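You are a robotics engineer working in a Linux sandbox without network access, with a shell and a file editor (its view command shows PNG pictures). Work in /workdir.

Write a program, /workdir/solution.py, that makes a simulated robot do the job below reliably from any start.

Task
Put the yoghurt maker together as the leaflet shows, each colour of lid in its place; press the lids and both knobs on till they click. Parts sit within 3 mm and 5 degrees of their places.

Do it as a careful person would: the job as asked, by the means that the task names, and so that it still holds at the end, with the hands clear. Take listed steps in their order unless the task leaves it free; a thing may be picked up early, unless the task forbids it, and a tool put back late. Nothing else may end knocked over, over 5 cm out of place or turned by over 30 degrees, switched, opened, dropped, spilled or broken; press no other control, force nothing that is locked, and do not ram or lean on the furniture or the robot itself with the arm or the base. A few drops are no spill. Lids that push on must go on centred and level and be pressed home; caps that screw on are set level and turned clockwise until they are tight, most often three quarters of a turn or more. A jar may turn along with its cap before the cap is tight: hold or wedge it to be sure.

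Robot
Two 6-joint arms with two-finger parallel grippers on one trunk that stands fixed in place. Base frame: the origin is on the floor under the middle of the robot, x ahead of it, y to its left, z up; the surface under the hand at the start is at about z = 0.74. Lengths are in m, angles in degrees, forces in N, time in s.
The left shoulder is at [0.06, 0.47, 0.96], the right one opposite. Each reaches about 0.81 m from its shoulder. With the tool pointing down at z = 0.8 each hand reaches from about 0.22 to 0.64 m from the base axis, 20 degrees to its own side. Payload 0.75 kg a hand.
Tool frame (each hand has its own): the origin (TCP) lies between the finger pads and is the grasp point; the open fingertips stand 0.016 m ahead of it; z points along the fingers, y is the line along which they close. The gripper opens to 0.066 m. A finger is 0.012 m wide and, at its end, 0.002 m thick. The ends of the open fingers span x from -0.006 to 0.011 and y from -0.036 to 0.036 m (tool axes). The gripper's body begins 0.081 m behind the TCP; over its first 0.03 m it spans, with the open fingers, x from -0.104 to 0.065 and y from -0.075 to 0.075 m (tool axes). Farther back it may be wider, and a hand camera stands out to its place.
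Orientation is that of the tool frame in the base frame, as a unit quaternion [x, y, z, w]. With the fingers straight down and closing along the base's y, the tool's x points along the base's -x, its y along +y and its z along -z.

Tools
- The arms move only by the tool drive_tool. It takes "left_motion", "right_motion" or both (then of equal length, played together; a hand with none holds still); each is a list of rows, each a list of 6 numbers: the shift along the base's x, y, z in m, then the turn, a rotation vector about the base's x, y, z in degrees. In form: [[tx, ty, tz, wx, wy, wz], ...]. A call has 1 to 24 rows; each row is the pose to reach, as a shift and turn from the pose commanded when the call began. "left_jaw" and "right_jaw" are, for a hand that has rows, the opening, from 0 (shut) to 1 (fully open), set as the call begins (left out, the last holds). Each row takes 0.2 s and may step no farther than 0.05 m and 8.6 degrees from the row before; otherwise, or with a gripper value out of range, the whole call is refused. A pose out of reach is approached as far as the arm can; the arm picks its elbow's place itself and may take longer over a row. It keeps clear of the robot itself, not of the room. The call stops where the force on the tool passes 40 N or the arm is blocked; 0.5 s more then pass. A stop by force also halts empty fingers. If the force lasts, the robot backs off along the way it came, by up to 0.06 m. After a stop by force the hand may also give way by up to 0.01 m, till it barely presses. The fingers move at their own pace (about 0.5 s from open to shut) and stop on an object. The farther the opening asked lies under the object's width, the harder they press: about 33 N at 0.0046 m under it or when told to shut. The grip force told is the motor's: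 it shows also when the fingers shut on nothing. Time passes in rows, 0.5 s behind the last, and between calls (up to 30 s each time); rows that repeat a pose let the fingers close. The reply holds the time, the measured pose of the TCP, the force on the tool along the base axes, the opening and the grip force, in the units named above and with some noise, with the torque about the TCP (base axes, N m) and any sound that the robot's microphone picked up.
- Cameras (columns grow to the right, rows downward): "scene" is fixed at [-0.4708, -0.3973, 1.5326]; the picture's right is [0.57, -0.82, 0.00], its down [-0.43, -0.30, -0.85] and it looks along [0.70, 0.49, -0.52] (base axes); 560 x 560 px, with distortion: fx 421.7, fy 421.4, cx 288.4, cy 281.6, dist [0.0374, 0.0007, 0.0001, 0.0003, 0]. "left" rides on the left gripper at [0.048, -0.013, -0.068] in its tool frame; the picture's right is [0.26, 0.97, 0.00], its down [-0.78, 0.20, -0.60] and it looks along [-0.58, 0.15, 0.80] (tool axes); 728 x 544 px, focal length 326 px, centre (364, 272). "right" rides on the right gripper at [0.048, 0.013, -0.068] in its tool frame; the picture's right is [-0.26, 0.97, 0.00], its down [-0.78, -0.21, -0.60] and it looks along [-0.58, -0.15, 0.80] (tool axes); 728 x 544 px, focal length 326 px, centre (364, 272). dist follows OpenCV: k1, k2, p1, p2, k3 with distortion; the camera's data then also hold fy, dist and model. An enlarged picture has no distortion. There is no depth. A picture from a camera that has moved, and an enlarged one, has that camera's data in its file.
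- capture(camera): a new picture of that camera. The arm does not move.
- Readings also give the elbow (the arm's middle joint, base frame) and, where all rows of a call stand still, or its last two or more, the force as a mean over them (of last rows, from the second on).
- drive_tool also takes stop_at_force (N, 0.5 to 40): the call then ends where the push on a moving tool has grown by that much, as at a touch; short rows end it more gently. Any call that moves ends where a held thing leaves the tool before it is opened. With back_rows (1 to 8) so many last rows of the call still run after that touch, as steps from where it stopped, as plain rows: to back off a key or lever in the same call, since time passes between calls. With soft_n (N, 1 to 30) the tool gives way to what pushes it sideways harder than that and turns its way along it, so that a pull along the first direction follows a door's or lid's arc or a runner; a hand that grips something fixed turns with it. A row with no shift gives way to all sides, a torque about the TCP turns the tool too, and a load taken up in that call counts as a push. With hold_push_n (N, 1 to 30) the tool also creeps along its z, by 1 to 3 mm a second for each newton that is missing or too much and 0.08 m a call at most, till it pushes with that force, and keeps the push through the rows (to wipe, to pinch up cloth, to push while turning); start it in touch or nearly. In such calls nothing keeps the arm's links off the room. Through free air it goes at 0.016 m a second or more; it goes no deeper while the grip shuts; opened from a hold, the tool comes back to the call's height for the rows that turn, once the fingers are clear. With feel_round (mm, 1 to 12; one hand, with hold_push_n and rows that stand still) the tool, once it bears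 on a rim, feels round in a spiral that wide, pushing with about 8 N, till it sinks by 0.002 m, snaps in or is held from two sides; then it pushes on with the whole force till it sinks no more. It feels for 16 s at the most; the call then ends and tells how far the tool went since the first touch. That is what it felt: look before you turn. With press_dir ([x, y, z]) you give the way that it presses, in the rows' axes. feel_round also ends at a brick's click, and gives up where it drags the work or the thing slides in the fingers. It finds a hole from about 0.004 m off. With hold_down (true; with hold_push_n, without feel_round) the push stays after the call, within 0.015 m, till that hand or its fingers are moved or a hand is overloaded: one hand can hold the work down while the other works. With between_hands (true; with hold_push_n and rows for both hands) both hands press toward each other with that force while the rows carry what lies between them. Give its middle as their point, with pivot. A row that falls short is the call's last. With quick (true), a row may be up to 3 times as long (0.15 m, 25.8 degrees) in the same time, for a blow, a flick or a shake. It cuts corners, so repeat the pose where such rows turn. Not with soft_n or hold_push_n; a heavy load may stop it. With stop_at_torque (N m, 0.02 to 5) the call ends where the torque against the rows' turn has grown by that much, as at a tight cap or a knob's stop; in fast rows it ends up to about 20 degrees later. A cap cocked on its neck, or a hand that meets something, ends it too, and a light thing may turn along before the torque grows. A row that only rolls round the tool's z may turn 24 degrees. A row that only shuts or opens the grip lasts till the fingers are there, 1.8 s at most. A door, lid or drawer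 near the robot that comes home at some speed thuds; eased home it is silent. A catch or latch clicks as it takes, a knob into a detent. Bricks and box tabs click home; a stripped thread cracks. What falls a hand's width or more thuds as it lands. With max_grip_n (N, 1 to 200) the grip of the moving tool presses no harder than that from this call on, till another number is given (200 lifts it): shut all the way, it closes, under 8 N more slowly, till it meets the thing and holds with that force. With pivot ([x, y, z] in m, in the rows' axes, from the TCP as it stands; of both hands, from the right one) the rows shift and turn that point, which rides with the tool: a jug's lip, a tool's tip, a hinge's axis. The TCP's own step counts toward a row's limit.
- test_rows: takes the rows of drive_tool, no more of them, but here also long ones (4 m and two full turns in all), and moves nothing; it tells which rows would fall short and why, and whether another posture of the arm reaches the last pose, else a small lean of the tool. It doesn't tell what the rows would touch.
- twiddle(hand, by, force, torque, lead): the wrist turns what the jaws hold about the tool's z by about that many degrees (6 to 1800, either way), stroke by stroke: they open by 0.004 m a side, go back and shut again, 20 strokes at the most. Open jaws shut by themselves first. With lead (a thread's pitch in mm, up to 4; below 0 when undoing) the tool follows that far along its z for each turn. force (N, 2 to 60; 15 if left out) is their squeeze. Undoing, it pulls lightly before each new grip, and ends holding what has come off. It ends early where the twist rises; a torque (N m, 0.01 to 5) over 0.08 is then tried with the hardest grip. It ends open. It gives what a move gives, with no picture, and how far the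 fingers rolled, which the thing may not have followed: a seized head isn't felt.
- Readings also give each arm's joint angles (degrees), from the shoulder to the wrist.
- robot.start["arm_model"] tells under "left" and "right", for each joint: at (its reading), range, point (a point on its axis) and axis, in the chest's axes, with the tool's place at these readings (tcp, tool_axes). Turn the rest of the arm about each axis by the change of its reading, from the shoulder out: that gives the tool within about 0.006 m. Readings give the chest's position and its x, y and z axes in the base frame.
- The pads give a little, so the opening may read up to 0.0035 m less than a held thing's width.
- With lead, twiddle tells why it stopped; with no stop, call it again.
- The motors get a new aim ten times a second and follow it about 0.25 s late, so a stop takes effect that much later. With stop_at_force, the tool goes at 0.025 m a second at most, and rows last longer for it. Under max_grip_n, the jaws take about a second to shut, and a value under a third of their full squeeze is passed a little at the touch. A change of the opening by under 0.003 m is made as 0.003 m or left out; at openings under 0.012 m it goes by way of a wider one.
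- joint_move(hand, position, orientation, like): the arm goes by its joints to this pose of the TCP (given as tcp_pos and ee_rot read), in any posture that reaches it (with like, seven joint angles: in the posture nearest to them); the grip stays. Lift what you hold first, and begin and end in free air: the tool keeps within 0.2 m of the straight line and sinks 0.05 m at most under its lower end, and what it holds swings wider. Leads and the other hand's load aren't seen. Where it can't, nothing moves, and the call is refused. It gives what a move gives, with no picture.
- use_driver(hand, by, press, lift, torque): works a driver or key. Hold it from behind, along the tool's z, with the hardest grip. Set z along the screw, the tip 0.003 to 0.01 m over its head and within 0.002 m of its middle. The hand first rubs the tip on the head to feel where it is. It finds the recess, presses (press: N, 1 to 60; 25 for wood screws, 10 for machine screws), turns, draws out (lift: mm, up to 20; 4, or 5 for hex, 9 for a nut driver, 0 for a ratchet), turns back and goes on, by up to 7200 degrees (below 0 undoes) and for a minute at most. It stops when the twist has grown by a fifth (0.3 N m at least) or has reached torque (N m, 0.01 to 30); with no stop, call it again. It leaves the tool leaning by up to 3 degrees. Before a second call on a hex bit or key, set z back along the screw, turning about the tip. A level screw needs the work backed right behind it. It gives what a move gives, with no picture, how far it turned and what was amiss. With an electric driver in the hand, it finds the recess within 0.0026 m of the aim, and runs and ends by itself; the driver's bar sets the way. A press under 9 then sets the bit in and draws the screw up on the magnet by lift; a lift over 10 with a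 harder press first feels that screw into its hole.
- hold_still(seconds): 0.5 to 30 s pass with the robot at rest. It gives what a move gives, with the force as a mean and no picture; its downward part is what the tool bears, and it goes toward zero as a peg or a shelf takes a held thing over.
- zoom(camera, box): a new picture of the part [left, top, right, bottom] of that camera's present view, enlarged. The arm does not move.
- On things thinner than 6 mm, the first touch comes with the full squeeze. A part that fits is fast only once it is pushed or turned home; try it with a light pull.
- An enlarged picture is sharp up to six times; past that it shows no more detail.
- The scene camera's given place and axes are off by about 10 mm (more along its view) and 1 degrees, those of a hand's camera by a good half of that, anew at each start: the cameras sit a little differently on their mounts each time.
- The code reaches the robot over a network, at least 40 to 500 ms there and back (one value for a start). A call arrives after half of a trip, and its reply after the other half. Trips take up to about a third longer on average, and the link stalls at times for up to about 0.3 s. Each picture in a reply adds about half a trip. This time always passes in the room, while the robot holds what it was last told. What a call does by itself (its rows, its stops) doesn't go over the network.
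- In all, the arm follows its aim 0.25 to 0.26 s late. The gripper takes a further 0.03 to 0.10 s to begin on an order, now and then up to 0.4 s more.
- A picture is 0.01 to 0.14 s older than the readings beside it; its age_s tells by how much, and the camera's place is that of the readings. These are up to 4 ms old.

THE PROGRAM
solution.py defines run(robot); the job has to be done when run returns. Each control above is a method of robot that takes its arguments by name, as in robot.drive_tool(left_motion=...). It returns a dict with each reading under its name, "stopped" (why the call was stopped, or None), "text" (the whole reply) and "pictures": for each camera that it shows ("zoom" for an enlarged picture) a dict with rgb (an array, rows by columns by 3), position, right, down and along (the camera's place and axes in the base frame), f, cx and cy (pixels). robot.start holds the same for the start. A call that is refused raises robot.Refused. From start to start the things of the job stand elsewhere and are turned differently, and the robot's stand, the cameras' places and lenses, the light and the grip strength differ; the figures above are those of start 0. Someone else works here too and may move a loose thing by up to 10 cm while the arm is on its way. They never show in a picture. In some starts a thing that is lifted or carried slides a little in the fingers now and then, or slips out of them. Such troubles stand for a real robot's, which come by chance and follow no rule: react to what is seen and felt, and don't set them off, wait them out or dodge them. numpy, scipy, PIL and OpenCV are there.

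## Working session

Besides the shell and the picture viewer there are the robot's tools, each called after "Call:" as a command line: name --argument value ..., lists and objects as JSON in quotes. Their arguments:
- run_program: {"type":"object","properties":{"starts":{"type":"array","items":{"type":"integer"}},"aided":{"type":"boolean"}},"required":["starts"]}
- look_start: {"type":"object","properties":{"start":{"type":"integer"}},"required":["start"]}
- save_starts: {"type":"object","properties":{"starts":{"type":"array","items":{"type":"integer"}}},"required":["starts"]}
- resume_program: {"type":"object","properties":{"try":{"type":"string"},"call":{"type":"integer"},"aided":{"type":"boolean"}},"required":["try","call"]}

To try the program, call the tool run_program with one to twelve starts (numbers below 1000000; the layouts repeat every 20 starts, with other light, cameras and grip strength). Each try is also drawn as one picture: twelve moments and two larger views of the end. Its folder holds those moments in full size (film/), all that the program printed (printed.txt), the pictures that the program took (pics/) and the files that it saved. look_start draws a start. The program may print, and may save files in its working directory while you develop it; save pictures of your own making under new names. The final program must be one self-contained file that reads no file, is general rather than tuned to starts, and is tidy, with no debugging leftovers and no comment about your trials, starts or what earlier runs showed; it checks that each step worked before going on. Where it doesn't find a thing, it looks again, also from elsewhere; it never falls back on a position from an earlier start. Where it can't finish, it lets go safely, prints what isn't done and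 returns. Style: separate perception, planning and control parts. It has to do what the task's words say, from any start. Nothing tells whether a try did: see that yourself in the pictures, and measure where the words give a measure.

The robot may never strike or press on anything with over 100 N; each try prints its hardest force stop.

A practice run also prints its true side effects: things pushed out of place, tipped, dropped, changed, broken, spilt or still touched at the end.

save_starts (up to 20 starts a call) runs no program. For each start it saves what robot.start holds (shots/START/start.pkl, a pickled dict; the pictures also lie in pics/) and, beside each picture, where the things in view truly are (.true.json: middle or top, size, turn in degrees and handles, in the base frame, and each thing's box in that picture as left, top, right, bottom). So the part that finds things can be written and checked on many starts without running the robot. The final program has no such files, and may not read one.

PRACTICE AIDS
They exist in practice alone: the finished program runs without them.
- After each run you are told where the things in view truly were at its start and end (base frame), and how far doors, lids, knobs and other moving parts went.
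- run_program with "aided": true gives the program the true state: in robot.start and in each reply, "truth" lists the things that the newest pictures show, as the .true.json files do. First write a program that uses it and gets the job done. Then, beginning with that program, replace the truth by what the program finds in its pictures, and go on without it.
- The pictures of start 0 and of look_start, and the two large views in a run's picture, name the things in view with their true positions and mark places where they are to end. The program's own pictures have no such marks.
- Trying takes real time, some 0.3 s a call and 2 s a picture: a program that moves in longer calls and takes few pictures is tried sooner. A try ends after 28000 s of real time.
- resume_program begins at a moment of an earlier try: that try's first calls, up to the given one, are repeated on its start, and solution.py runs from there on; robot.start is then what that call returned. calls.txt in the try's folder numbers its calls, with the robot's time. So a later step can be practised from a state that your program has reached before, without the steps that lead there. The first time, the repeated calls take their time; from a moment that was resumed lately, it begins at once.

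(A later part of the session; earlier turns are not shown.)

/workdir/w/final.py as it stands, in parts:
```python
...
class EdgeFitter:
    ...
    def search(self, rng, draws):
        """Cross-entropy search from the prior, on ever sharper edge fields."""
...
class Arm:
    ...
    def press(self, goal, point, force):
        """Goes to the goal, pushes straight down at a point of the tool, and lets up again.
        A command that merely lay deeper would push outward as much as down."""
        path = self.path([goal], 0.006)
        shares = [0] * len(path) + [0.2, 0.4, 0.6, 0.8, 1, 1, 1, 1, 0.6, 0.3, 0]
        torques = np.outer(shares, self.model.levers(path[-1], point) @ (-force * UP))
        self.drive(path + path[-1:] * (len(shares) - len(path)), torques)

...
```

View /workdir/w/a.png

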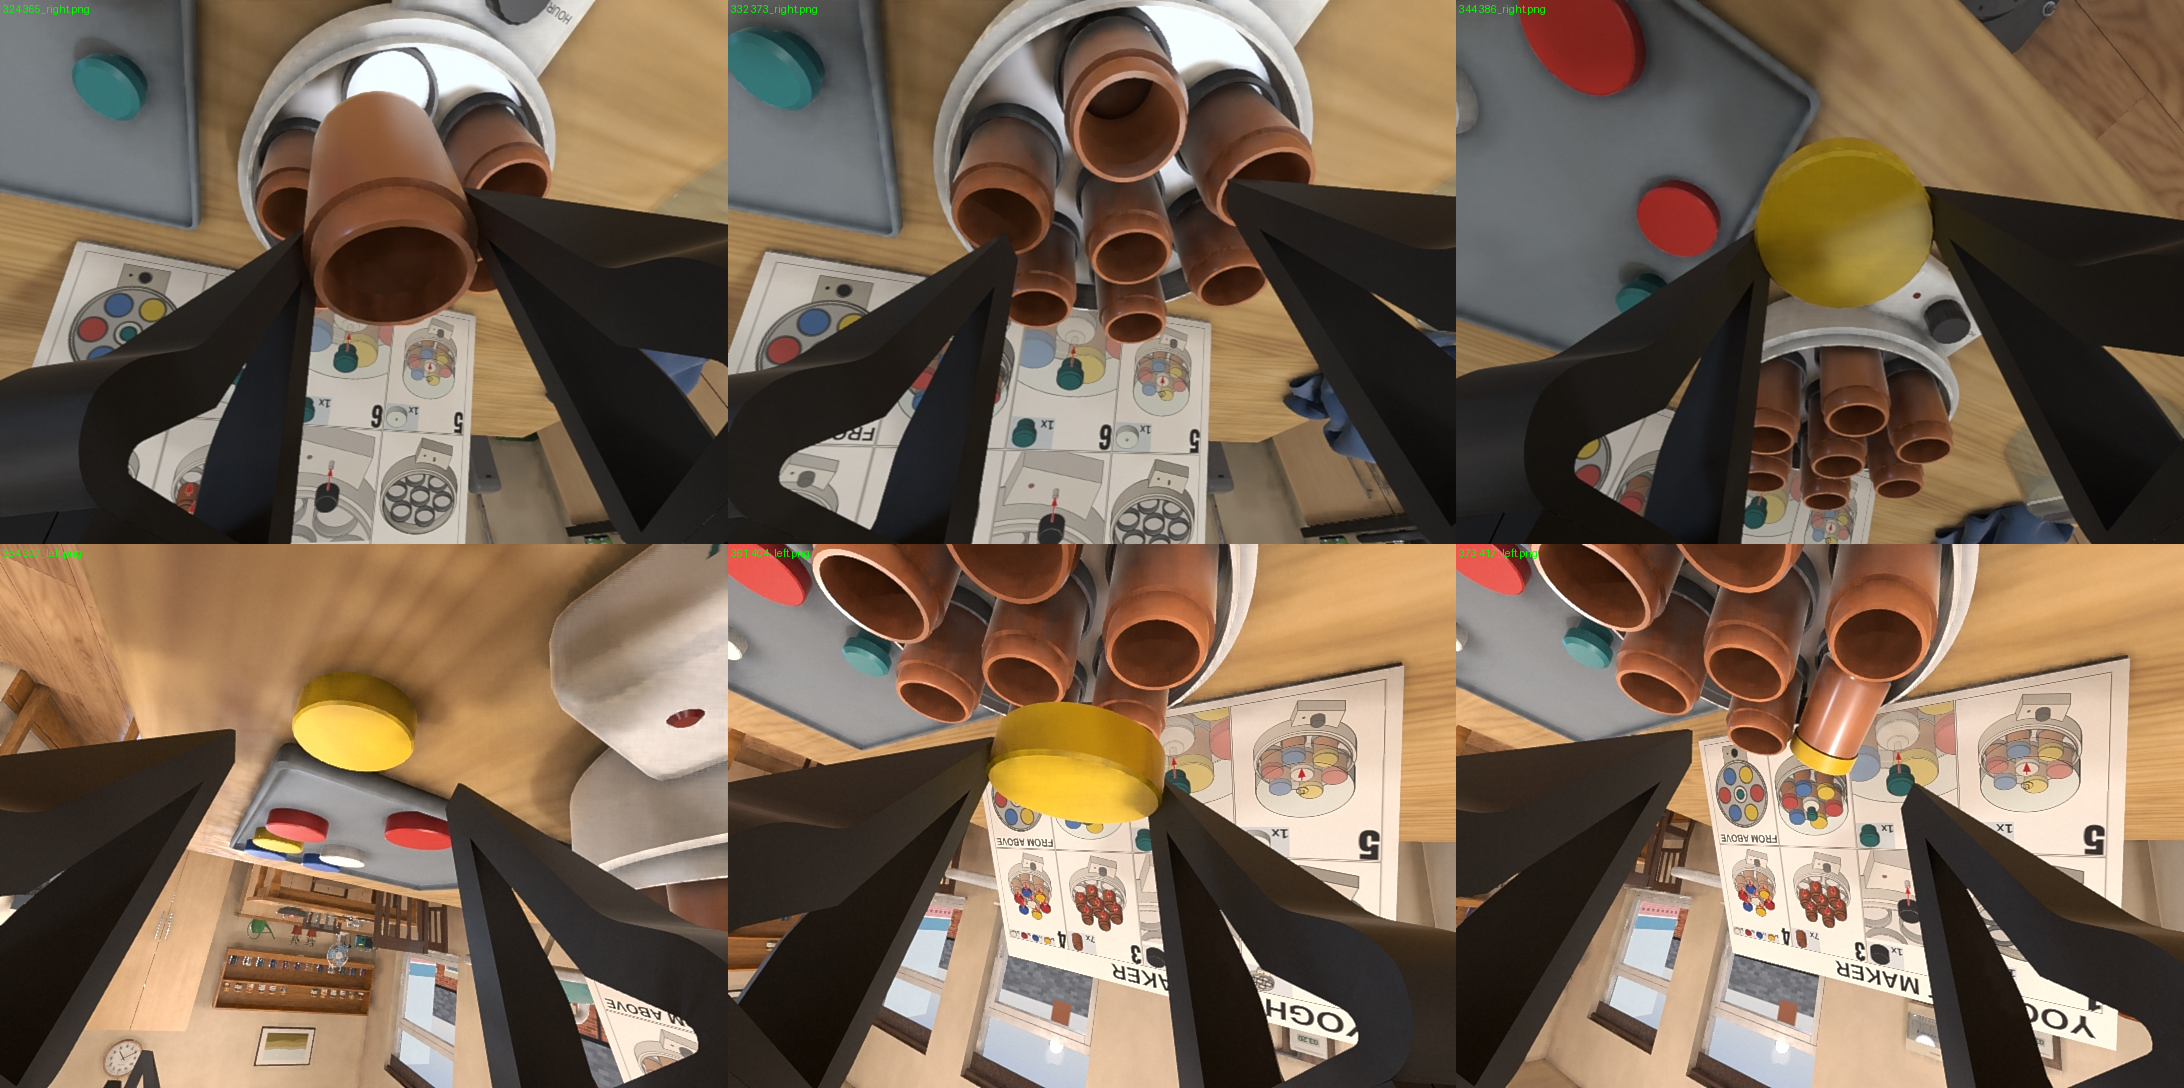

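```bash
cd /workdir && ls dev exp; cat dev/build.sh dev/final.sh dev/resume.sh; cat dev/harness.py 2>/dev/null || cat dev/*.py | head -150
```

```text
dev:
build.sh
final.sh
harness.py
resume.sh
sub.py

exp:
base.py
e1.py
e2.py
e3.py
e4.py
e5.py
k1.py
k2.py
lay.py
t1.py
t2.py
t3.py
#!/bin/bash
# usage: dev/build.sh [extra files]  -> solution.py with the harness
cd /workdir; cat src/*.py "$@" dev/harness.py > solution.py; python3 -m py_compile solution.py && wc -l solution.py
#!/bin/bash
# the final program: src only, without the logging lines
cd /workdir; cat src/*.py | grep -v '^ *dbg(' | sed -e :a -e '/^\n*$/{$d;N;ba' -e '}' > ${1:-solution.py}; python3 -m py_compile ${1:-solution.py} && wc -l ${1:-solution.py}
#!/bin/bash
# usage: dev/resume.sh RUN CALL [extra] -> solution.py that goes on from the saved state (then resume_program try=RUN call=CALL)
cd /workdir; python3 - "$1" "$2" > /tmp/resume.py <<'PY'
import sys,glob,base64
d=glob.glob(f'runs/{sys.argv[1]}*')[0];b=open(f'{d}/state_{sys.argv[2]}.pkl','rb').read()
print(f'''
def run(robot):
    import base64
    A=_load(base64.b64decode({base64.b64encode(b)!r}),robot)
    for arm in A.arms.values():arm.note(robot.start)
    vars(A).setdefault('last_taken',[]);vars(A.world).setdefault('snags',deque(maxlen=6))
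    globals().get('before',lambda A:0)(A)
    A.work()
    A.withdraw()
''')
PY
dev/build.sh /tmp/resume.py "${@:3}"

# ---- development harness (not part of the final program) ----
import pickle as _pickle, time as _time, traceback as _tb
_LOG=[];_FITS=[];_OUT=open('log.txt','w');_STATE=dict(t=0,n=0,truth={},pic=None)
def dbg(*a):
    _OUT.write(f"[{_STATE['n']:4d} {_STATE['t']:6.1f}] "+' '.join(np.array2string(np.asarray(x),precision=2,suppress_small=True,max_line_width=200) if isinstance(x,np.ndarray) else f'{x:.2f}' if isinstance(x,float) else str(x) for x in a)+'\n');_OUT.flush()
_SEEN=[]
def _watch():
    # reports loose things that are tilted or stand where none of their kind was before
    for t in _STATE['truth']:
        c=np.array(t['centre']);tl=t.get('tilt',0)
        if not any(n==t['name'] and np.linalg.norm(c-p)<.004 and abs(tl-l)<4 for n,p,l in _SEEN):
            _SEEN.append((t['name'],c,tl))
            if _STATE['n']>58 and (c[2]<.81 or tl>5) or 'maker'==t['name'][-5:]:dbg('      truth',t['name'],c*1e3,'tilt',tl,'yaw',t.get('yaw'))
class _Spy:
    def __init__(s,robot):
        s._r=robot;s.start=robot.start;s.Refused=robot.Refused;s._rec('start',{},robot.start)
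    def _rec(s,name,k,r):
        q={a:b for a,b in r.items() if a!='pictures'};q['pictures']={}
        for c,p in r.get('pictures',{}).items():
            p['id']=(len(_LOG),c);q['pictures'][c]=dict(p,rgb=cv2.imencode('.png',p['rgb'],[cv2.IMWRITE_PNG_COMPRESSION,1])[1])
        _STATE['n']=len(_LOG);_STATE['t']=r.get('t',_STATE['t']);_LOG.append(dict(name=name,k=k,r=q))
        if 'truth' in r:
            T=r['truth'];_STATE['truth']=T if isinstance(T,list) else T['things']
        if name!='start':
            extra=[l for l in r.get('text','').split('\n') if l and not l.startswith(('stops so far','t:','left_','right_','chest','left j','right j','head pan'))]
            _watch()
            if name!='capture' and (extra or r.get('stopped')):dbg("   >>",name,[l.replace("the force on the tool changed by as much as was asked; the commanded pose now lies on the row's line, as far along as the tool got","touch") for l in extra])
    def __getattr__(s,name):
        def f(**k):
            r=getattr(s._r,name)(**k);s._rec(name,k,r);return r
        return f
_vinit=View.__init__
def _vi(self,picture,*a):_vinit(self,picture,*a);self.id=picture.get('id')
View.__init__=_vi
_ofit=EdgeFitter.fit
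def _fit(self,*a,**k):
    f=_ofit(self,*a,**k);v=self.view
    _FITS.append(dict(id=v.id,camera=v.camera,covered=np.packbits(v.covered) if not _FITS or _FITS[-1]['id']!=v.id else None,shape=vars(self.shape),expected=self.expected,twists=self.twists,screens=[(vars(a),b) for a,b in self.screens],fit=vars(f),n=_STATE['n']))
    return f
EdgeFitter.fit=_fit
_run=run
def run(robot):
    t0=_time.time()
    try:_run(_Spy(robot))
    except Exception:
        dbg(_tb.format_exc());print(_tb.format_exc()[-1200:])
    finally:
        import resource;dbg('real',_time.time()-t0,'cpu',_time.process_time(),'MB',resource.getrusage(0).ru_maxrss//1024);_pickle.dump((_LOG,_FITS),open('log.pkl','wb'))

# checkpoints: the Assembler's state is pickled before each fill, for resume_program
_ofill=Assembler.fill
def _fill(self,seat):
    import io
    f=io.BytesIO();_dump(self,f);open(f"state_{_STATE['n']}.pkl",'wb').write(f.getvalue())
    return _ofill(self,seat)
def _dump(obj,f):
    class P(_pickle.Pickler):
        def persistent_id(s,o):
            if isinstance(o,_Spy):return 'robot'
            if isinstance(o,Kind):return 'K'+o.name
            if isinstance(o,type) and globals().get(o.__name__) is o and o.__module__==__name__:return 'C'+o.__name__
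            if isinstance(o,dict) and 'text' in o:return 'reply'
    P(f,2).dump(obj)
def _load(path,robot):
    class U(_pickle.Unpickler):
        def persistent_load(s,i):
            if i=='robot':return robot
            if i=='reply':return robot.start
            if i[0]=='C':return globals()[i[1:]]
            return [k for k in globals().values() if isinstance(k,Kind) and k.name==i[1:]][0]
    import io
    return U(io.BytesIO(path)).load()
Assembler.fill=_fill
```

```bash
cd /workdir && cat src/45_plan.py src/47_righting.py src/40_world.py
```

```text
# ---------------------------------------------------------------------------
# Planning: where to look from, and how to come at a part or a seat.
# ---------------------------------------------------------------------------

SIGHT = unit(np.array([-0.3, 0, 0.95]))     # the camera's freest line of sight, in tool axes
TILTS = np.arange(0, 61, 4) * DEG
SWINGS = np.arange(-84, 85, 12) * DEG
RELAY_COST = 1.0
AWKWARD_COST = 3.0                          # of a grasp with the wrist nearly straight


def viewpoint(model, world, target, distance, swing=0.0, slant=20 * DEG, roll=0.0):
    """A pose from which the camera sees the target, as near as can be to the one described: the
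    line of sight slants from the vertical, and swings from the arm's own heading."""
    changes = np.array([(farther, lower) for farther in np.arange(0, 0.2, 0.02)
                        for lower in np.arange(-20, 45, 5) * DEG])
    changes = changes[np.argsort(np.hypot(changes[:, 0] / 0.1, changes[:, 1] / (20 * DEG)))]
    poses = []
    for farther, lower in changes:
        rotation = (tool_rotation(model.heading_to(target) + swing, slant + lower - 18 * DEG)
                    @ turn(roll * SIGHT))
        reach = model.lens()[:3, 3] + (distance + farther) * SIGHT
        poses.append(pose_of(target - rotation @ reach, rotation))
    poses = np.array(poses)
    good = ((poses[:, 2, 3] > world.travel_height() + 0.045) & model.reaches(poses)
            & (world.hand_gaps(poses, FULL_OPENING).min(-1) > 0.04))
    return poses[good][0] if good.any() else None


def overlook(model, world, above, target, height=0.19):
    """A pose turned like `above`, and no lower, from which the camera sees the target."""
    eye = (above @ model.lens())[:3, 3]
    sight = above[:3, :3] @ SIGHT
    rise = max(target[2] + height * -sight[2] - eye[2], 0)
    shift = target + sight * (eye[2] + rise - target[2]) / sight[2] - eye
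    inward = -level(model.heading_to(above[:3, 3]))
    poses = np.array([shifted(above, share * shift + back * inward)
                      for share in (1, 0.7, 0.4, 0) for back in (0, 0.02, 0.04, 0.06)])
    good = model.reaches(poses) & (world.hand_gaps(poses, FULL_OPENING).min(-1) > 0.015)
    return poses[good][0] if good.any() else above


def rest_pose(model, tilt=0.0):
    """Beside the work, high and out of the other arm's way."""
    shoulder = model.chain.shoulder
    return pose_of([shoulder[0] + 0.26, 0.87 * shoulder[1], TABLE + 0.24],
                   tool_rotation(-np.sign(shoulder[1]) * 15 * DEG, tilt))


def route(model, world, start, goal):
    """The corners of a way over the table to the goal that keeps clear of the leaflet."""
    def drawn_in(pose, by):
        return shifted(pose, -by * level(model.heading_to(pose[:3, 3])))

    def room(corners):
        poses = np.array([between(a, b, share) for a, b in zip([start] + corners, corners)
                          for share in np.linspace(0, 1, 12)])
        return world.hand_gaps(poses, FULL_OPENING).min(-1)

    ways = [[goal]]
    for by in (0.04, 0.08, 0.12, 0.16):
        ways += [[drawn_in(start, by), goal], [drawn_in(goal, by), goal],
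                 [drawn_in(start, by), drawn_in(goal, by), goal]]
    enough = min(0.03, 0.8 * room([goal])[[0, -1]].min())
    return next((way for way in ways if room(way).min() >= enough), None) or max(
        ways, key=lambda way: room(way).min())


def lowest_tip(rotation):
    """The lowest point between the fingertips, in the frame of a tool that is turned so."""
    tips = finger_sections(0)[0, 0] * [1, 0, 1]
    return tips[np.argmin(tips @ rotation[2])]


def grasp_pose(kind, foot, heading, tilt):
    """The tool's pose when it holds an upright part that has its foot here."""
    rotation = tool_rotation(heading, tilt)
    below = rotation[2] @ (PINCH - lowest_tip(rotation))
    return pose_of(foot + (kind.tips + below) * UP - rotation @ PINCH, rotation)


def holding(held, like, foot):
    """The tool's pose, turned much like the given one, with the held part at rest here."""
    part = like @ held
    rotation = turn(aligning(part[:3, 2], resting(part, foot)[:3, 2])) @ like[:3, :3]
    return pose_of(foot - rotation @ held[:3, 3], rotation)


def wide_for(kind):
    """The opening with which the fingers pass a part."""
    return max(kind.width + 12 * MM, 24 * MM)


def backed(poses, rise):
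    """The poses drawn back along their fingers until they are higher by this much."""
    return shifted(poses, poses[..., :3, 2] * rise / poses[..., 2:3, 2])


def sighting_rise(kind):
    """How far over its grasp the hand takes a last look at a part."""
    return kind.height - kind.tips + 0.028


def grasp_costs(model, world, kind, poses, lift, without, fetching):
    """What it costs to hold a part in each of a stack of poses and to lift it from there;
    `fetching` tells that the hand comes down empty."""
    able = model.stretch(poses) < model.REACH[1]
    if fetching:
        able &= model.stretch(backed(poses, sighting_rise(kind) + 0.02)) < model.REACH[1]
    able[able] = model.reaches(shifted(poses[able], lift * UP))
    rises = np.array([0, 0.5, 1]) * sighting_rise(kind) if fetching else [0]
    gaps = np.min([world.hand_gaps(backed(poses[able], rise), wide_for(kind), without)
                   for rise in rises], axis=0)
    tight = (np.maximum(1 - gaps / (14 * MM), 0) ** 2).sum(-1)
    costs = np.full(able.shape, np.inf)
    costs[able] = np.where(gaps.min(-1, initial=1) > 1.2 * MM,
                           0.15 * tight + AWKWARD_COST * ~model.reaches(poses[able]), np.inf)
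    return costs


class Stances:
    """The best way, for each tilt, in which an arm can hold a part at one place."""

    def __init__(self, model, world, kind, foot, taken=None):
        """`taken` is the part itself, if the hand comes empty to fetch it."""
        heading = model.heading_to(foot)
        poses = np.array([[grasp_pose(kind, foot, heading + swing, tilt) for swing in SWINGS]
                          for tilt in TILTS])
        costs = (SWINGS / (70 * DEG)) ** 2 + grasp_costs(
            model, world, kind, poses, world.travel_height() - foot[2], taken, taken is not None)
        self.costs = costs.min(1)
        self.poses = poses[np.arange(len(TILTS)), costs.argmin(1)]


@dataclass
class Leg:
    """One carry of a part by one arm: to its seat, or to a spot where it changes hands."""

    cost: float
    model: ArmModel
    part: Part
    tilt: int               # index into TILTS; None for a part that lies on its side
    take: np.ndarray
    leave: np.ndarray
    spot: np.ndarray = None


def best_leg(model, part, taking, leaving, spot=None):
    tilting = (TILTS / (25 * DEG)) ** 2 * (1 if spot is None else 0.4)
    costs = taking.costs + leaving.costs + tilting
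    best = np.argmin(costs)
    return Leg(costs[best], model, part, best, taking.poses[best], leaving.poses[best], spot)


def spread_out(spots, apart, count):
    """The first so many of the spots that keep this distance from each other."""
    chosen = []
    for spot in spots:
        if len(chosen) < count and all(length(spot - other) > apart for other in chosen):
            chosen.append(spot)
    return chosen


def relay_spots(models, world, kind):
    """Free spots, apart from each other, that lie well for both arms."""
    def worth(spot):
        far = max(length(flat(spot - model.chain.shoulder)) for model in models)
        return min(world.room_at(spot, kind), 0.035) - max(far, 0.55)

    free = [spot for spot in world.spots if world.room_at(spot, kind) > 0.015]
    return spread_out(sorted(free, key=worth, reverse=True), 0.028, 5)


def plan_leg(models, world, seat):
    """The next carry toward filling the seat, or None if no part can be brought there."""
    kind = seat.kind
    parts = [part for part in world.loose
             if (part.kind, part.colour) == (kind, seat.colour) and is_upright(part.pose)]
    fitting = {model: Stances(model, world, kind, world.foot_of(seat)) for model in models}
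    taking = {(model, part): Stances(model, world, kind, part.foot, part)
              for model in models for part in parts}
    legs = [best_leg(model, part, stances, fitting[model])
            for (model, part), stances in taking.items()]
    if kind is not DOME and min((leg.cost for leg in legs), default=0) > RELAY_COST:
        for spot in relay_spots(models, world, kind):
            relayed = Part(kind, standing(spot), seat.colour)
            there = {model: Stances(model, world, kind, spot, relayed) for model in models}
            onward = min(best_leg(model, relayed, there[model], fitting[model]).cost
                         for model in models)
            for (model, part), stances in taking.items():
                legs.append(best_leg(model, part, stances, there[model], spot))
                legs[-1].cost += onward + RELAY_COST
    return min((leg for leg in legs if leg.cost < np.inf), key=lambda leg: leg.cost, default=None)


def parking_places(world, leg):
    """Poses and spots for setting down the part of a leg that is broken off, the nearest to
    its old place first."""
    kind, old = leg.part.kind, leg.part.foot
    if leg.tilt is None:
        yield leg.leave, leg.spot
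    else:
        free = [spot for spot in world.spots if world.room_at(spot, kind) > 6 * MM]
        for spot in spread_out(sorted(free, key=lambda spot: length(spot - old)), 0.04, 20):
            stances = Stances(leg.model, world, kind, spot)
            if stances.costs[leg.tilt] < np.inf:
                yield stances.poses[leg.tilt], spot
    yield leg.take, old


def next_seat(models, world, seats):
    """Of these seats the one farthest from the arms, since the hand leans over the nearer ones."""
    return max(seats, key=lambda seat: min(length(flat(world.foot_of(seat) - model.chain.shoulder))
                                           for model in models))


# ---------------------------------------------------------------------------
# Planning: standing up a jar that has fallen over.
# ---------------------------------------------------------------------------

HEADINGS = np.arange(0, 360, 20) * DEG
ROLLS = np.arange(-24, 25, 8) * DEG     # of the hand about a lying jar's axis
TURNING_ROOM = 25 * MM      # how much higher a jar is carried when it is to be turned


def side_grip(lean, roll):
    """The tool's pose in the frame of a lying jar that it takes from above. With a lean of
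    90 degrees it comes square to the jar; with less, from over its mouth."""
    rotation = tool_rotation(0, lean) @ turn(roll * UP)
    return pose_of(np.array([2, 0, 35]) * MM - rotation @ PINCH, rotation)


SIDE_GRIPS = np.array([side_grip(lean * DEG, roll)
                       for lean in (40, 52, 70, 90, 115) for roll in (0, np.pi)])


def turning_costs(model, world, jar, places):
    """The tool's poses and their costs for holding the jar, by place and side grip."""
    poses = np.array(places)[:, None] @ SIDE_GRIPS
    lift = world.travel_height() + TURNING_ROOM - places[0][2, 3]
    costs, steep = np.full(poses.shape[:2], np.inf), poses[..., 2, 2] < -0.55
    fetching = not is_upright(places[0])
    costs[steep] = grasp_costs(model, world, JAR, poses[steep], lift, jar, fetching)
    costs[costs >= AWKWARD_COST] = np.inf
    if (able := costs < np.inf).any():
        rolls = model.posture(poses[able])[:, [3, 5]]
        costs[able] += ((rolls / np.radians([70, 150])) ** 2).sum(1)
    return poses, costs


def plan_righting(models, world, jar):
    """The carry that stands the jar up or, where it lies badly for that, lays it down so that a
    second one can. None if there is neither."""
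    free = [spot for spot in world.spots if world.room_at(spot, JAR, jar) > 0.02]
    spots = spread_out(sorted(free, key=lambda spot: -min(world.room_at(spot, JAR, jar), 0.06)),
                       0.06, 12)
    stood = [standing(spot, heading) for spot in spots for heading in HEADINGS]
    laid = [lying(spot + JAR.radius * UP - JAR.height / 2 * level(heading), heading)
            for spot in spots for heading in HEADINGS]
    if not spots:
        return None
    rolled = [jar.pose @ standing(0, roll) for roll in ROLLS]
    taking, standing_up = ({model: turning_costs(model, world, jar, places) for model in models}
                           for places in (rolled, stood))

    def best(places, leaving, onward=0):
        legs = []
        for model in models:
            takes = taking[model][1] + (ROLLS[:, None] / (30 * DEG)) ** 2
            costs = takes.min(0) + leaving[model][1] + onward
            place, grip = np.unravel_index(costs.argmin(), costs.shape)
            legs.append(Leg(costs.min(), model, jar, None,
                            taking[model][0][takes[:, grip].argmin(), grip],
                            leaving[model][0][place, grip], places[place][:3, 3]))
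        return min(legs, key=lambda leg: leg.cost)

    leg = best(stood, standing_up)
    if leg.cost > 2 * RELAY_COST:
        laying = {model: turning_costs(model, world, jar, laid) for model in models}
        onward = np.hstack([laying[model][1] + standing_up[model][1].min(0) for model in models])
        leg = min(leg, best(laid, laying, onward.min(1, keepdims=True) + RELAY_COST),
                  key=lambda leg: leg.cost)
    return leg if leg.cost < np.inf else None


def righting_leg(models, world):
    """The next carry toward standing up a fallen jar, or None."""
    legs = (plan_righting(models, world, part) for part in world.loose if not is_upright(part.pose))
    return next(filter(None, legs), None)


# ---------------------------------------------------------------------------
# Planning: what is known of the table, and how a hand keeps clear of it.
# ---------------------------------------------------------------------------

STAND_FRONT, STAND_TOP = 0.19, 0.84     # the robot's own stand, which overlooks the table


@dataclass(eq=False)
class Seat:
    """A place in the finished maker, in the base's frame."""

    name: str
    kind: Kind
    place: np.ndarray
    colour: str             # for a lid, None until the leaflet is read
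    under: "Seat" = None    # the seat whose part bears this one
    filled: bool = False


class World:
    """The base, the leaflet, the loose parts, and the seats with what is fitted in them."""

    def __init__(self):
        self.base = None
        self.leaflet = None
        self.loose = []
        self.deserted = []      # parts as they were thought to stand where none was found
        self.snags = deque(maxlen=6)    # points at which a fingertip was held up
        self.spots = []         # points of the table and the tray on which a part stands firmly
        self.timer = Seat("timer knob", TIMER_KNOB, SHAFT, "black")
        self.jars = [Seat(f"jar {k + 1}", JAR, socket, "terracotta")
                     for k, socket in enumerate(SOCKETS)]
        self.lids = [Seat(f"lid of {jar.name}", LID, jar.place + JAR_SHOULDER * UP, None, jar)
                     for jar in self.jars]
        self.dome = Seat("dome", DOME, DOME_SEAT, "clear")
        self.handle = Seat("dome knob", DOME_KNOB, DOME_SEAT + DOME_TOP * UP, "green", self.dome)
        self.steps = [[self.timer], self.jars, self.lids, [self.dome], [self.handle]]
        self.seats = [seat for step in self.steps for seat in step]

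    def foot_of(self, seat):
        return carry(self.base, seat.place)

    def aim_for(self, seat):
        """The point to look at so as to see the seat and much of the base."""
        return carry(self.base, seat.place * [0.4, 0.4, 1])

    def offset(self, seat, pose):
        """How far the top of a part with this pose lies from where it belongs in the seat."""
        top = seat.kind.rim[1] * UP
        return carry(pose, top) - self.foot_of(seat) - top

    def sits(self, seat, pose):
        offset = self.offset(seat, pose)
        return length(flat(offset)) < 3.5 * MM and offset[2] < 2 * MM and tilt_of(pose) < 5 * DEG

    def next_seats(self):
        """The empty seats of the first step that is not finished."""
        empty = ([seat for seat in step if not seat.filled] for step in self.steps)
        return next(filter(None, empty), [])

    def wanted(self):
        """Kind and colour of each part that is not fitted yet."""
        return [(seat.kind, seat.colour) for seat in self.seats if not seat.filled]

    def maker(self, without=None):
        """Shape of the base with what is fitted to it."""
        fitted = [seat for seat in self.seats if seat.filled and seat is not without]
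        return sum((seat.kind.shape.at(seat.place) for seat in fitted), EMPTY_BASE)

    def screens(self, without=None):
        """Shapes and poses of the things that may hide a part."""
        return ([(part.kind.shape, part.pose) for part in self.loose if part is not without]
                + [(self.maker(without), self.base)])

    def drums(self, without=None):
        """Upright cylinders round everything but one part or seat: x, y, radius and top."""
        bodies = [(part.pose, part.kind) for part in self.loose if part is not without]
        bodies += [(standing(self.foot_of(seat)), seat.kind) for seat in self.seats
                   if seat.filled and seat is not without]
        drums = [(x, y, 2 * MM, z) for x, y, z in self.snags]
        for pose, kind in bodies:
            if is_upright(pose):
                top = pose[2, 3] + (DOME_TOP if kind is DOME else kind.height)
                drums.append((*pose[:2, 3], kind.radius, top))
            else:
                axis = carry(pose, np.outer([0.2, 0.5, 0.8], kind.height * UP))
                drums += [(x, y, 1.1 * kind.radius, z + kind.radius) for x, y, z in axis]
        if self.base is not None:
            drums.append((*self.base[:2, 3], BASE_RADIUS, TABLE + DOME_SEAT[2]))
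            drums.append((*self.base[:2, 3], LIP[0] + 1 * MM, TABLE + LIP[1]))
            for side in (-1, 1):
                corner = carry(self.base, SHAFT + [0, side * 22 * MM, 0])
                drums.append((*corner[:2], 32 * MM, corner[2]))
        return np.reshape(drums, (-1, 4))

    def add_spot(self, spot):
        if all(length(flat(spot - other)) > 0.02 for other in self.spots):
            self.spots.append(spot.copy())

    def room_at(self, spot, kind, without=None):
        """The gap that would be left round a part standing on this spot."""
        drums = self.drums(without)
        return (np.linalg.norm(drums[:, :2] - spot[:2], axis=1) - drums[:, 2]).min() - kind.radius

    def clearance(self, points, without=None):
        """Distance of each point from the nearest thing in the room, the table aside."""
        gaps = np.hypot(np.maximum(points[..., 0] - STAND_FRONT, 0),
                        np.maximum(points[..., 2] - STAND_TOP, 0))
        for x, y, radius, top in self.drums(without):
            beside = np.hypot(points[..., 0] - x, points[..., 1] - y) - radius
            gaps = np.minimum(gaps, np.hypot(np.maximum(beside, 0),
                                             np.maximum(points[..., 2] - top, 0)))
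        if self.leaflet is not None:
            up, left, out = np.moveaxis(carry(inverse(self.leaflet), points), -1, 0)
            beyond = [up - LEAFLET_SIZE[0], np.abs(left) - LEAFLET_SIZE[1] / 2, out]
            gaps = np.minimum(gaps, np.linalg.norm(np.maximum(beyond, 0), axis=0))
        return gaps

    def hand_gaps(self, poses, opening, without=None):
        """The clearance of each point of a hand at each of a stack of poses."""
        local = hand_points(opening)
        points = local @ np.swapaxes(poses[..., :3, :3], -1, -2) + poses[..., None, :3, 3]
        over_table = np.where(local[:, 2] < -20 * MM, np.maximum(points[..., 2] - TRAY, 0), np.inf)
        return np.minimum(self.clearance(points, without), over_table)

    def is_free(self, point):
        """Whether a point of the table lies outside the maker and in front of the leaflet."""
        if length(flat(point - self.base[:3, 3])) < BASE_RADIUS + 0.01:
            return False
        _, left, out = carry(inverse(self.leaflet), point)
        return out > 0 or abs(left) > LEAFLET_SIZE[1] / 2

    def may_hold_jar(self, point):
        """Whether a jar that is not found yet may lie at this point."""
        return self.is_free(point) and all(length(flat(point - part.foot)) > 1.5 * JAR.radius
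                                           for part in self.loose if part.kind is JAR)

    def travel_height(self):
        """The height at which things pass over all that stands on the table."""
        return max(self.drums()[:, 3].max(initial=0), TRAY + JAR.height) + 0.02
```

```bash
cd /workdir && cat > exp/probe.py <<'E'
def run(robot):
    print(robot.start["text"])
    for cam in ("left", "scene"):
        r = robot.capture(camera=cam)
        T = r["truth"]; T = T if isinstance(T, list) else T["things"]
        for t in T:
            c = t["centre"]
            if c[0] > .57 and c[1] > -.045 and c[2] > .79 or t["name"].endswith("maker"):
                print(cam, t["name"], c, t.get("tilt"), t.get("yaw"))
E
cp exp/probe.py solution.py
```

```text
(no output)
```

Call:
resume_program --try "027_start110" --call 366 --aided true

```text
start 110: the program ran to its end; ended at 569 s after 2 calls; force stops 0; side effects: yog lid5 is still touched; yog lid5 does not stay where it was left; picture: runs/028_start110/film.png
truly, at the start (base frame, m): yoghurt maker middle [0.51, -0.021, 0.768], turned -95.0 degrees; stoneware jar middle [0.59, -0.34, 0.777], turned 180.0 degrees; stoneware jar middle [0.59, -0.41, 0.777], turned 180.0 degrees; stoneware jar middle [0.52, -0.34, 0.777], turned 180.0 degrees; stoneware jar middle [0.52, -0.41, 0.777], turned 180.0 degrees; stoneware jar middle [0.59, -0.27, 0.777], turned 180.0 degrees; stoneware jar middle [0.52, -0.27, 0.777], turned 180.0 degrees; stoneware jar middle [0.733, -0.331, 0.771], turned 168.0 degrees; yoghurt maker dome middle [0.481, 0.329, 0.775], turned 90.0 degrees; jar lid middle [0.45, -0.34, 0.752], turned 180.0 degrees; jar lid middle [0.38, -0.27, 0.752], turned 180.0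 degrees; jar lid middle [0.45, -0.41, 0.752], turned 180.0 degrees; jar lid middle [0.38, -0.34, 0.752], turned 180.0 degrees; jar lid middle [0.45, -0.2, 0.752], turned 180.0 degrees; jar lid middle [0.45, -0.27, 0.752], turned 180.0 degrees; jar lid middle [0.38, -0.41, 0.752], turned 180.0 degrees
truly, at the end (base frame, m): yoghurt maker middle [0.51, -0.021, 0.768], turned -95.0 degrees; stoneware jar middle [0.525, -0.088, 0.801], turned -167.0 degrees; stoneware jar middle [0.479, 0.014, 0.801], turned -170.0 degrees; stoneware jar middle [0.531, -0.024, 0.801], turned -177.0 degrees; stoneware jar middle [0.584, -0.061, 0.801], turned -160.0 degrees; stoneware jar middle [0.473, -0.05, 0.801], turned -172.0 degrees; stoneware jar middle [0.537, 0.042, 0.801], turned -131.0 degrees; stoneware jar middle [0.59, 0.005, 0.801], turned -160.0 degrees; yoghurt maker dome middle [0.481, 0.329, 0.775], turned 90.0 degrees; jar lid middle [0.45, -0.34, 0.752], turned 180.0 degrees; jar lid middle [0.38, -0.27, 0.752], turned 180.0 degrees; jar lid middle [0.45, -0.41, 0.752], turned 180.0 degrees; jar lid middle [0.38, -0.34, 0.752], turned 180.0 degrees; jar lid middle [0.45, -0.2, 0.752], turned 180.0 degrees; jar lid middle [0.589, 0.005, 0.835], turned -137.0 degrees; jar lid middle [0.38, -0.41, 0.752], turned 180.0 degrees
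t: 568.7
left_tcp_pos: [0.5867, 0.0084, 0.8493]
left_ee_rot: [0.326, 0.893, -0.115, 0.288]
left_wrist_force: [-3.2, 3.3, 3.0]
left_wrist_torque: [0.06, 0.09, 0.03]
left_opening: 0.0478
left_grip_force: 33.1
left_joint angles: [41.1, 58.8, 0.0, 41.6, 0.7, 43.6, 0.5]
left_elbow: [0.277, 0.281, 1.0639]
right_tcp_pos: [0.3158, -0.4151, 0.9818]
right_ee_rot: [-0.12, 0.993, -0.017, -0.005]
right_wrist_force: [3.1, 1.9, -0.2]
right_wrist_torque: [0.01, -0.07, -0.1]
right_opening: 0.0612
right_grip_force: 0.1
right_joint angles: [13.5, -15.7, 0.0, 121.9, -1.9, 74.6, 0.2]
right_elbow: [0.0372, -0.4762, 1.2649]
left joints allow a turn about the tool's z of: [170.0, -170.0]
chest position: [0.0, -0.0, 0.96]
chest axes: [[1.0, 0.0, 0.0], [0.0, 1.0, 0.0], [0.0, 0.0, 1.0]]
left yoghurt maker [0.51, -0.021, 0.768] 0 -95.0
left stoneware jar [0.59, 0.005, 0.801] 0 -160.0
left jar lid [0.589, 0.005, 0.835] 0 -137.0
scene yoghurt maker [0.51, -0.021, 0.768] 0 -95.0
scene stoneware jar [0.59, 0.005, 0.801] 0 -160.0
scene jar lid [0.589, 0.005, 0.835] 0 -137.0
```

Call:
resume_program --try "027_start110" --call 367 --aided true

```text
start 110: the program ran to its end; ended at 573 s after 2 calls; force stops 0; side effects: none; picture: runs/029_start110/film.png
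truly, at the start (base frame, m): yoghurt maker middle [0.51, -0.021, 0.768], turned -95.0 degrees; stoneware jar middle [0.59, -0.34, 0.777], turned 180.0 degrees; stoneware jar middle [0.59, -0.41, 0.777], turned 180.0 degrees; stoneware jar middle [0.52, -0.34, 0.777], turned 180.0 degrees; stoneware jar middle [0.52, -0.41, 0.777], turned 180.0 degrees; stoneware jar middle [0.59, -0.27, 0.777], turned 180.0 degrees; stoneware jar middle [0.52, -0.27, 0.777], turned 180.0 degrees; stoneware jar middle [0.733, -0.331, 0.771], turned 168.0 degrees; yoghurt maker dome middle [0.481, 0.329, 0.775], turned 90.0 degrees; jar lid middle [0.45, -0.34, 0.752], turned 180.0 degrees; jar lid middle [0.38, -0.27, 0.752], turned 180.0 degrees; jar lid middle [0.45, -0.41, 0.752], turned 180.0 degrees; jar lid middle [0.38, -0.34, 0.752], turned 180.0 degrees; jar lid middle [0.45, -0.2, 0.752], turned 180.0 degrees; jar lid middle [0.45, -0.27, 0.752], turned 180.0 degrees; jar lid middle [0.38, -0.41, 0.752], turned 180.0 degrees
truly, at the end (base frame, m): yoghurt maker middle [0.512, -0.022, 0.768], turned -96.0 degrees; stoneware jar middle [0.526, -0.089, 0.801], turned -168.0 degrees; stoneware jar middle [0.482, 0.015, 0.801], turned -171.0 degrees; stoneware jar middle [0.533, -0.025, 0.801], turned -178.0 degrees; stoneware jar middle [0.586, -0.062, 0.801], turned -161.0 degrees; stoneware jar middle [0.474, -0.05, 0.801], turned -173.0 degrees; stoneware jar middle [0.54, 0.041, 0.801], turned -135.0 degrees; stoneware jar middle [0.606, -0.013, 0.806], turned -145.0 degrees; yoghurt maker dome middle [0.481, 0.329, 0.775], turned 90.0 degrees; jar lid middle [0.45, -0.34, 0.752], turned 180.0 degrees; jar lid middle [0.38, -0.27, 0.752], turned 180.0 degrees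; jar lid middle [0.45, -0.41, 0.752], turned 180.0 degrees; jar lid middle [0.38, -0.34, 0.752], turned 180.0 degrees; jar lid middle [0.45, -0.2, 0.752], turned 180.0 degrees; jar lid middle [0.621, -0.03, 0.822], turned -144.0 degrees; jar lid middle [0.38, -0.41, 0.752], turned 180.0 degrees
t: 572.8
left_tcp_pos: [0.5833, 0.0096, 0.832]
left_ee_rot: [0.331, 0.893, -0.11, 0.285]
left_wrist_force: [-4.3, 4.8, 2.3]
left_wrist_torque: [-0.1, -0.07, -0.05]
left_opening: 0.0
left_grip_force: 25.0
left_joint angles: [41.3, 59.3, 0.0, 43.8, 0.0, 41.3, 0.6]
left_elbow: [0.276, 0.28, 1.0619]
right_tcp_pos: [0.3159, -0.4153, 0.9819]
right_ee_rot: [-0.12, 0.993, -0.017, -0.004]
right_wrist_force: [2.9, 1.0, 1.2]
right_wrist_torque: [-0.04, 0.1, -0.04]
right_opening: 0.0612
right_grip_force: 0.1
right_joint angles: [13.5, -15.8, 0.0, 121.9, -2.0, 74.6, 0.1]
right_elbow: [0.0372, -0.4762, 1.2649]
left joints allow a turn about the tool's z of: [170.0, -170.0]
chest position: [0.0, -0.0, 0.96]
chest axes: [[1.0, 0.0, 0.0], [0.0, 1.0, 0.0], [0.0, 0.0, 1.0]]
stopped in row 14 (left hand): the held thing left the tool; the commanded pose is now the measured one
left yoghurt maker [0.512, -0.022, 0.768] 0 -96.0
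left stoneware jar [0.606, -0.013, 0.806] 54 -145.0
left jar lid [0.621, -0.03, 0.822] 54 -144.0
scene yoghurt maker [0.512, -0.022, 0.768] 0 -96.0
scene stoneware jar [0.606, -0.013, 0.806] 54 -145.0
scene jar lid [0.621, -0.03, 0.822] 54 -144.0
```

```bash
cd /workdir && cp w/final.py solution.py
cat src/22_parts.py | sed -n 1,134p; grep -A22 '===== lid of jar 2' runs/025_start32/log.txt | head -60
```

```text
def rings(*edges):
    return [(0, 0, r, z, 0, 0) for r, z in edges]


def turned_part(edges, drums, bore=0):
    """A round part from its visible edges (r, z) and its drums (r, z0, z1), in mm."""
    return Shape(rings(*edges), [(0, 0, *drum) for drum in drums if drum[2] - drum[1] > 5],
                 [(0, 0, bore, *drum) for drum in drums])


@dataclass(frozen=True, eq=False)
class Kind:
    """A sort of loose part."""

    name: str
    shape: Shape
    radius: float
    height: float
    rim: tuple              # r and z of the edge by which it is sought
    width: float            # between the fingers
    tips: float             # height over its foot down to which the fingertips reach
    lead: float             # how far it goes into or over what takes it
    play: float             # how far it may sit off the middle of its seat
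    clicks: bool
    colours: tuple


JAR = Kind("jar",
           turned_part([(23, 0.5), (23, 52), (20.75, 60.5), (19.7, 62), (17.75, 62)],
                       [(23, 0, 52), (20.75, 52, 60.5), (19.7, 52, 62)], bore=17.75)
           + turned_part([], [(23, 0, 4)]),
           23 * MM, 62 * MM, (18.7 * MM, 62 * MM), 46 * MM, 36 * MM, 12 * MM, 0.7 * MM, False,
           ("terracotta",))
LID = Kind("lid",
           turned_part([(24.5, 0), (24.5, 12), (23.5, 13)], [(24.5, 0, 12), (23.5, 12, 13)]),
           24.5 * MM, 13 * MM, (24.2 * MM, 12 * MM), 49 * MM, 2.5 * MM, 10 * MM, 0, True,
           ("white", "yellow", "red", "blue"))
TIMER_KNOB = Kind("timer knob",
                  turned_part([(13.9, 0), (13.9, 15.7), (12.35, 18)],
                              [(13.9, 0, 15.7), (12.35, 15.7, 18)]),
                  14 * MM, 18 * MM, (13.3 * MM, 16.5 * MM), 27.5 * MM, 4 * MM, 9 * MM, 0, True,
                  ("black",))
DOME_KNOB = Kind("dome knob",
                 turned_part([(12, 0), (16, 14), (16, 23), (13, 26)],
                             [(12, 0, 14), (16, 14, 23), (13, 23, 26)]),
                 16 * MM, 26 * MM, (15.5 * MM, 23 * MM), 32 * MM, 11 * MM, 10 * MM, 0, True,
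                 ("green",))

DOME_TOP = 59.5 * MM
STUD = turned_part([(12, 0), (4, 0), (3, 10)], [(4, 0, 9), (3, 9, 10)])
DOME = Kind("dome",
            Shape(rings((98.3, 0), (100.7, 54.5)), [(0, 0, 101, 0, 54)]) + STUD.at(DOME_TOP * UP),
            101 * MM, 69.5 * MM, (100.7 * MM, 54.5 * MM), 8 * MM, 61 * MM, 8 * MM, 2.5 * MM,
            False, ("clear",))

# Colours as a and b over L + 16 in Lab, which a brighter light leaves the same.
TINTS = {"terracotta": (0.36, 0.46), "red": (0.8, 0.55), "yellow": (0.07, 0.74),
         "blue": (0.1, -0.55), "green": (-0.3, 0.0), "white": (0.03, 0.12), "black": (0.03, 0.12)}
# How far the reflection of a lamp may take each of them.
GLARE = {"terracotta": (0.28, 0.36), "red": (0.52, 0.29), "yellow": (0.05, 0.58),
         "blue": (0.07, -0.38), "green": (-0.22, 0.03), "white": (0.1, 0.2), "black": (0.1, 0.2)}
PRINT_STRENGTH = 0.6    # the leaflet's colours are this much paler than the parts'

# The base. Its x axis points away from the control box, so that its y points to the left.
SOCKETS = [np.array([0, 0, 30 * MM])] + [65 * MM * level(angle * DEG) + 30 * MM * UP
                                         for angle in (30, 90, 150, 210, 270, 330)]
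JAR_SHOULDER = 52 * MM
SHAFT = np.array([-124, 0, 30]) * MM
DOME_SEAT = np.array([0, 0, 48]) * MM
BASE_RADIUS = 103 * MM
LIP = (94.7 * MM, 56 * MM)

SOCKET = Shape(rings=[(0, 0, 23.7, 0, -1, -1), (0, 0, 27, 0, 1, 1), (0, 0, 23.7, 10.2, 0, 0),
                      (0, 0, 25, 12, 0, 1), (0, 0, 27, 12, -1, 0)],
               solids=[(0, 0, 23.7, 27, -1, 10.2), (0, 0, 25, 27, 10, 12)])
BOWL = Shape(rings=[(0, 0, 93.85, 56, 1, 1), (0, 0, 95.5, 56, -1, 0), (0, 0, 103, 48, 0, 0)],
             solids=[(0, 0, 93.85, 95.5, 0, 56), (0, 0, 93.85, 103, 0, 48)])
CONTROL_BOX = (Shape(rings=[(-124, -28, 3, 30, 1, 1)])
               + turned_part([(3, 8), (2, 9)], [(3, 0, 8)]).at(SHAFT))
BOX_OUTLINE = Shape(lines=[(-147, -38, 27, -147, 38, 27), (-140, 44.5, 27, -98, 44.5, 27),
                           (-140, -44.5, 27, -98, -44.5, 27)])
EMPTY_BASE = sum((SOCKET.at(socket) for socket in SOCKETS), BOWL + CONTROL_BOX)

# The leaflet: x up along its slope, y to the left, z out of its face.
LEAFLET_SIZE = (305 * MM, 420 * MM)
LEAFLET_LEAN = turn([0, -60 * DEG, 0])
PANELS = Shape(lines=[(12, y, 0, 275, y, 0) for y in (-100.5, 0, 100.5)]
               + [(5, y, 0, 305, y, 0) for y in (-210, 210)]
               + [(x, -200, 0, x, 200, 0) for x in (5, 143.6, 274.8, 305)])

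# Its view from above, with the control box at the bottom: the lids in the order of SOCKETS.
PLAN_CENTRE = np.array([78.8, -151.5, 0]) * MM
PLAN_LIDS = [PLAN_CENTRE + 0.412 * flat(socket) for socket in SOCKETS]
PLAN = sum((Shape(rings((10, 0))).at(lid) for lid in PLAN_LIDS),
           Shape(rings((42, 0))).at(PLAN_CENTRE))
LEAFLET = PANELS + PLAN

TABLE = 0.74
TRAY = 0.746


# The hand, in the tool's frame. Each section of a finger gives z, the span in x, and the span
# in y, counted outward from the plane of the pad.
FINGER = np.array([(16, -1.2, 8.6, 0, 2.2), (-25, -16.2, 16.8, 4, 20.1), (-45, -23.6, 24, 6, 25),
                   (-56, -27, 34, 7, 26), (-78, -20, 24, 7, 26)]) * MM
HAND_BODY = np.array([(-25, 25, -75, 75, -111, -78), (42, 68, -25, 25, -100, -64),
                      (-104, -40, -28, 28, -140, -98)]) * MM
PINCH = np.array([3, 0, 10]) * MM
FULL_OPENING = 66 * MM


def finger_sections(opening):
    """Corners of the fingers: by finger, section and corner."""
    return np.array([[[(x, side * (opening / 2 + y), z) for x in (x0, x1) for y in (y0, y1)]
                      for z, x0, x1, y0, y1 in FINGER] for side in (-1, 1)])


def finger_outlines(opening):
    """The edges of the fingers that a hand's camera sees against the background."""
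    lines = []
    for tip, middle, back, *_ in finger_sections(opening):
        lines += [np.r_[tip[0], tip[2]], np.r_[tip[0], back[0]], np.r_[tip[3], middle[3]]]
    return Shape(lines=lines, scale=1)


def hand_points(opening):
    """Points spread over the hand's surface."""
    sections = finger_sections(opening)
    fingers = np.linspace(sections[:, :-1], sections[:, 1:], 5, endpoint=False)
    boxes = [np.stack(np.meshgrid(np.linspace(x0, x1, 3), np.linspace(y0, y1, 5), [z0, z1]), -1)
             for x0, x1, y0, y1, z0, z1 in HAND_BODY]
    return np.vstack([points.reshape(-1, 3) for points in [fingers] + boxes])


[ 501  868.6] ===== lid of jar 2 yellow right tilt 0.00 from [ 392.28 -170.66  744.92] spot [ 0.34 -0.02  0.74]
[ 503  873.9] sighted 0.81 184 [-2.15  2.34  0.89] 745.81 yellow
[ 503  873.9] mind 0.84 92
[ 504  876.1] above [0.09 4.   3.04]
[ 506  878.3] down [-1.32 -1.18  1.5 ]
[ 511  882.8] settled [1.29 0.13 1.26]
[ 512  884.4] gripped 47.10 32.40
[ 515  888.2] held 0.90 189 [-0.57 -0.22 -0.88  0.25  0.07 -0.  ] 46.90
[ 515  888.2] mind 0.70 546
[ 517  895.3]       truth jar lid [343. -18. 755.] tilt 0 yaw -163.00
[ 518  896.5]       truth jar lid [342. -20. 747.] tilt 0 yaw -163.00
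[ 518  896.5] put [-1.02  0.19  0.51] [-1.1 -0.7 12.2]
[ 520  899.4] ===== lid of jar 2 yellow left tilt 4.00 from [333.98 -19.81 740.  ] spot None
[ 523  908.2] sighted 0.81 185 [-0.3   0.73 -1.42] 738.58 yellow
[ 523  908.2] mind 0.95 55
[ 524  910.4] above [0.93 0.21 2.64]
[ 525  911.7] down [-0.93 -0.14  2.03]
[ 527  913.7] settled [-0.49  1.    0.85]
[ 528  915.2] gripped 47.10 33.40
[ 531  919.7] held 0.87 177 [-2.53  0.31  2.79 -0.54 -4.86 -0.  ] 47.10
[ 531  919.7] base 0.74 663 [ 0.02 -0.24  0.06 -0.16 -0.14 -0.04]
[ 531  919.7] under 0.00 0 [0. 0. 0.]
[ 533  923.3] hover [ 1.83 -1.43 16.43]
[ 534  924.2] aimed [ 0.82 -0.35 14.82] 0.15
[ 535  925.2] dipped [-0.05  1.18  8.33] 0.68 [-2.4  0.6  3.4]
[ 536  928.2] urged [-0.41  0.95  4.47] 0.94 [ 9.6 -7.4  1.6]
[ 537  931.5]    >> drive_tool ['heard: snap']
[ 537  931.5] pressed 30 [-1.18  1.03 -0.4 ] 0.08 [-11.5   7.4  -1.9] 47.10
[ 541  935.1] base 0.66 1011 [ 0.6  -0.16 -0.07 -0.16 -0.32 -0.17]
[ 541  935.1] seated snap 0.73 160 [-0.36  0.42 -0.06] 0.59 yellow True
[ 541  935.1] ===== lid of jar 1 white right tilt 0.00 from [ 392.58 -240.72  744.52] spot [ 0.34 -0.02  0.74]
[ 544  943.5] sighted 0.82 198 [-2.55  2.29  1.27] 745.79 white
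[ 544  943.5] mind 0.00 0
[ 545  945.2] above [1.25 1.05 3.06]
[ 546  946.6] down [2.78 2.05 1.97]
```

```bash
cd /workdir && cat > w/press_stats.py <<'E'
import glob,re,sys,numpy as np
def arrs(l): return [np.array(x.split(),float) for x in re.findall(r'\[([-\d. ]+)\]',l[13:])]
rows=[]
for f in sorted(glob.glob('runs/0*/log.txt')):
    n=int(f[5:8])
    if n<int(sys.argv[1]): continue
    cur=None
    for l in open(f):
        t=l[14:]
        if t.startswith('====='):
            m=re.search(r'===== (.*) (\w+) (left|right) tilt (\S+)',t)
            cur=dict(run=f[5:-8],name=m[1],side=m[3],tilt=m[4],ev=[],snap=False,call=l[1:5]); 
            if 'spot None' in t: rows.append(cur)
        elif cur is None: continue
        elif 'snap' in t and '>>' in t: cur['snap']=True
        elif t.startswith('held'): cur['held']=arrs(l)[0]
        elif t.startswith(('dipped','urged')): cur['start']=arrs(l)[0];cur['ev'].append((t[:1],arrs(l)[0][2],cur['snap']))
        elif t.startswith('pressed'): cur['ev'].append((t.split()[1],arrs(l)[0],cur['snap']))
import pickle;pickle.dump(rows,open('w/press.pkl','wb'))
from collections import Counter
for kind in ('lid','timer','dome knob'):
    R=[r for r in rows if r['name'].startswith(kind) and r['ev']]
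    print(kind,len(R),Counter(tuple((e[0],e[2]) for e in r['ev'] if e[0] not in 'du' or e[2]) for r in R).most_common())
    for tl in sorted({float(r['tilt']) for r in R}):
        z=[[e[1][2] for e in r['ev'] if e[0] not in 'du'] for r in R if float(r['tilt'])==tl]
        z=np.array([x[0] for x in z if x])
        print('  tilt',tl,'n',len(z),'first press z',np.percentile(z,[0,10,50,90,100]).round(1))
E
python w/press_stats.py 18
```

```text
Traceback (most recent call last):
  File "/workdir/w/press_stats.py", line 12, in <module>
    cur=dict(run=f[5:-8],name=m[1],side=m[3],tilt=m[4],ev=[],snap=False,call=l[1:5]);
                              ~^^^
TypeError: 'NoneType' object is not subscriptable
```

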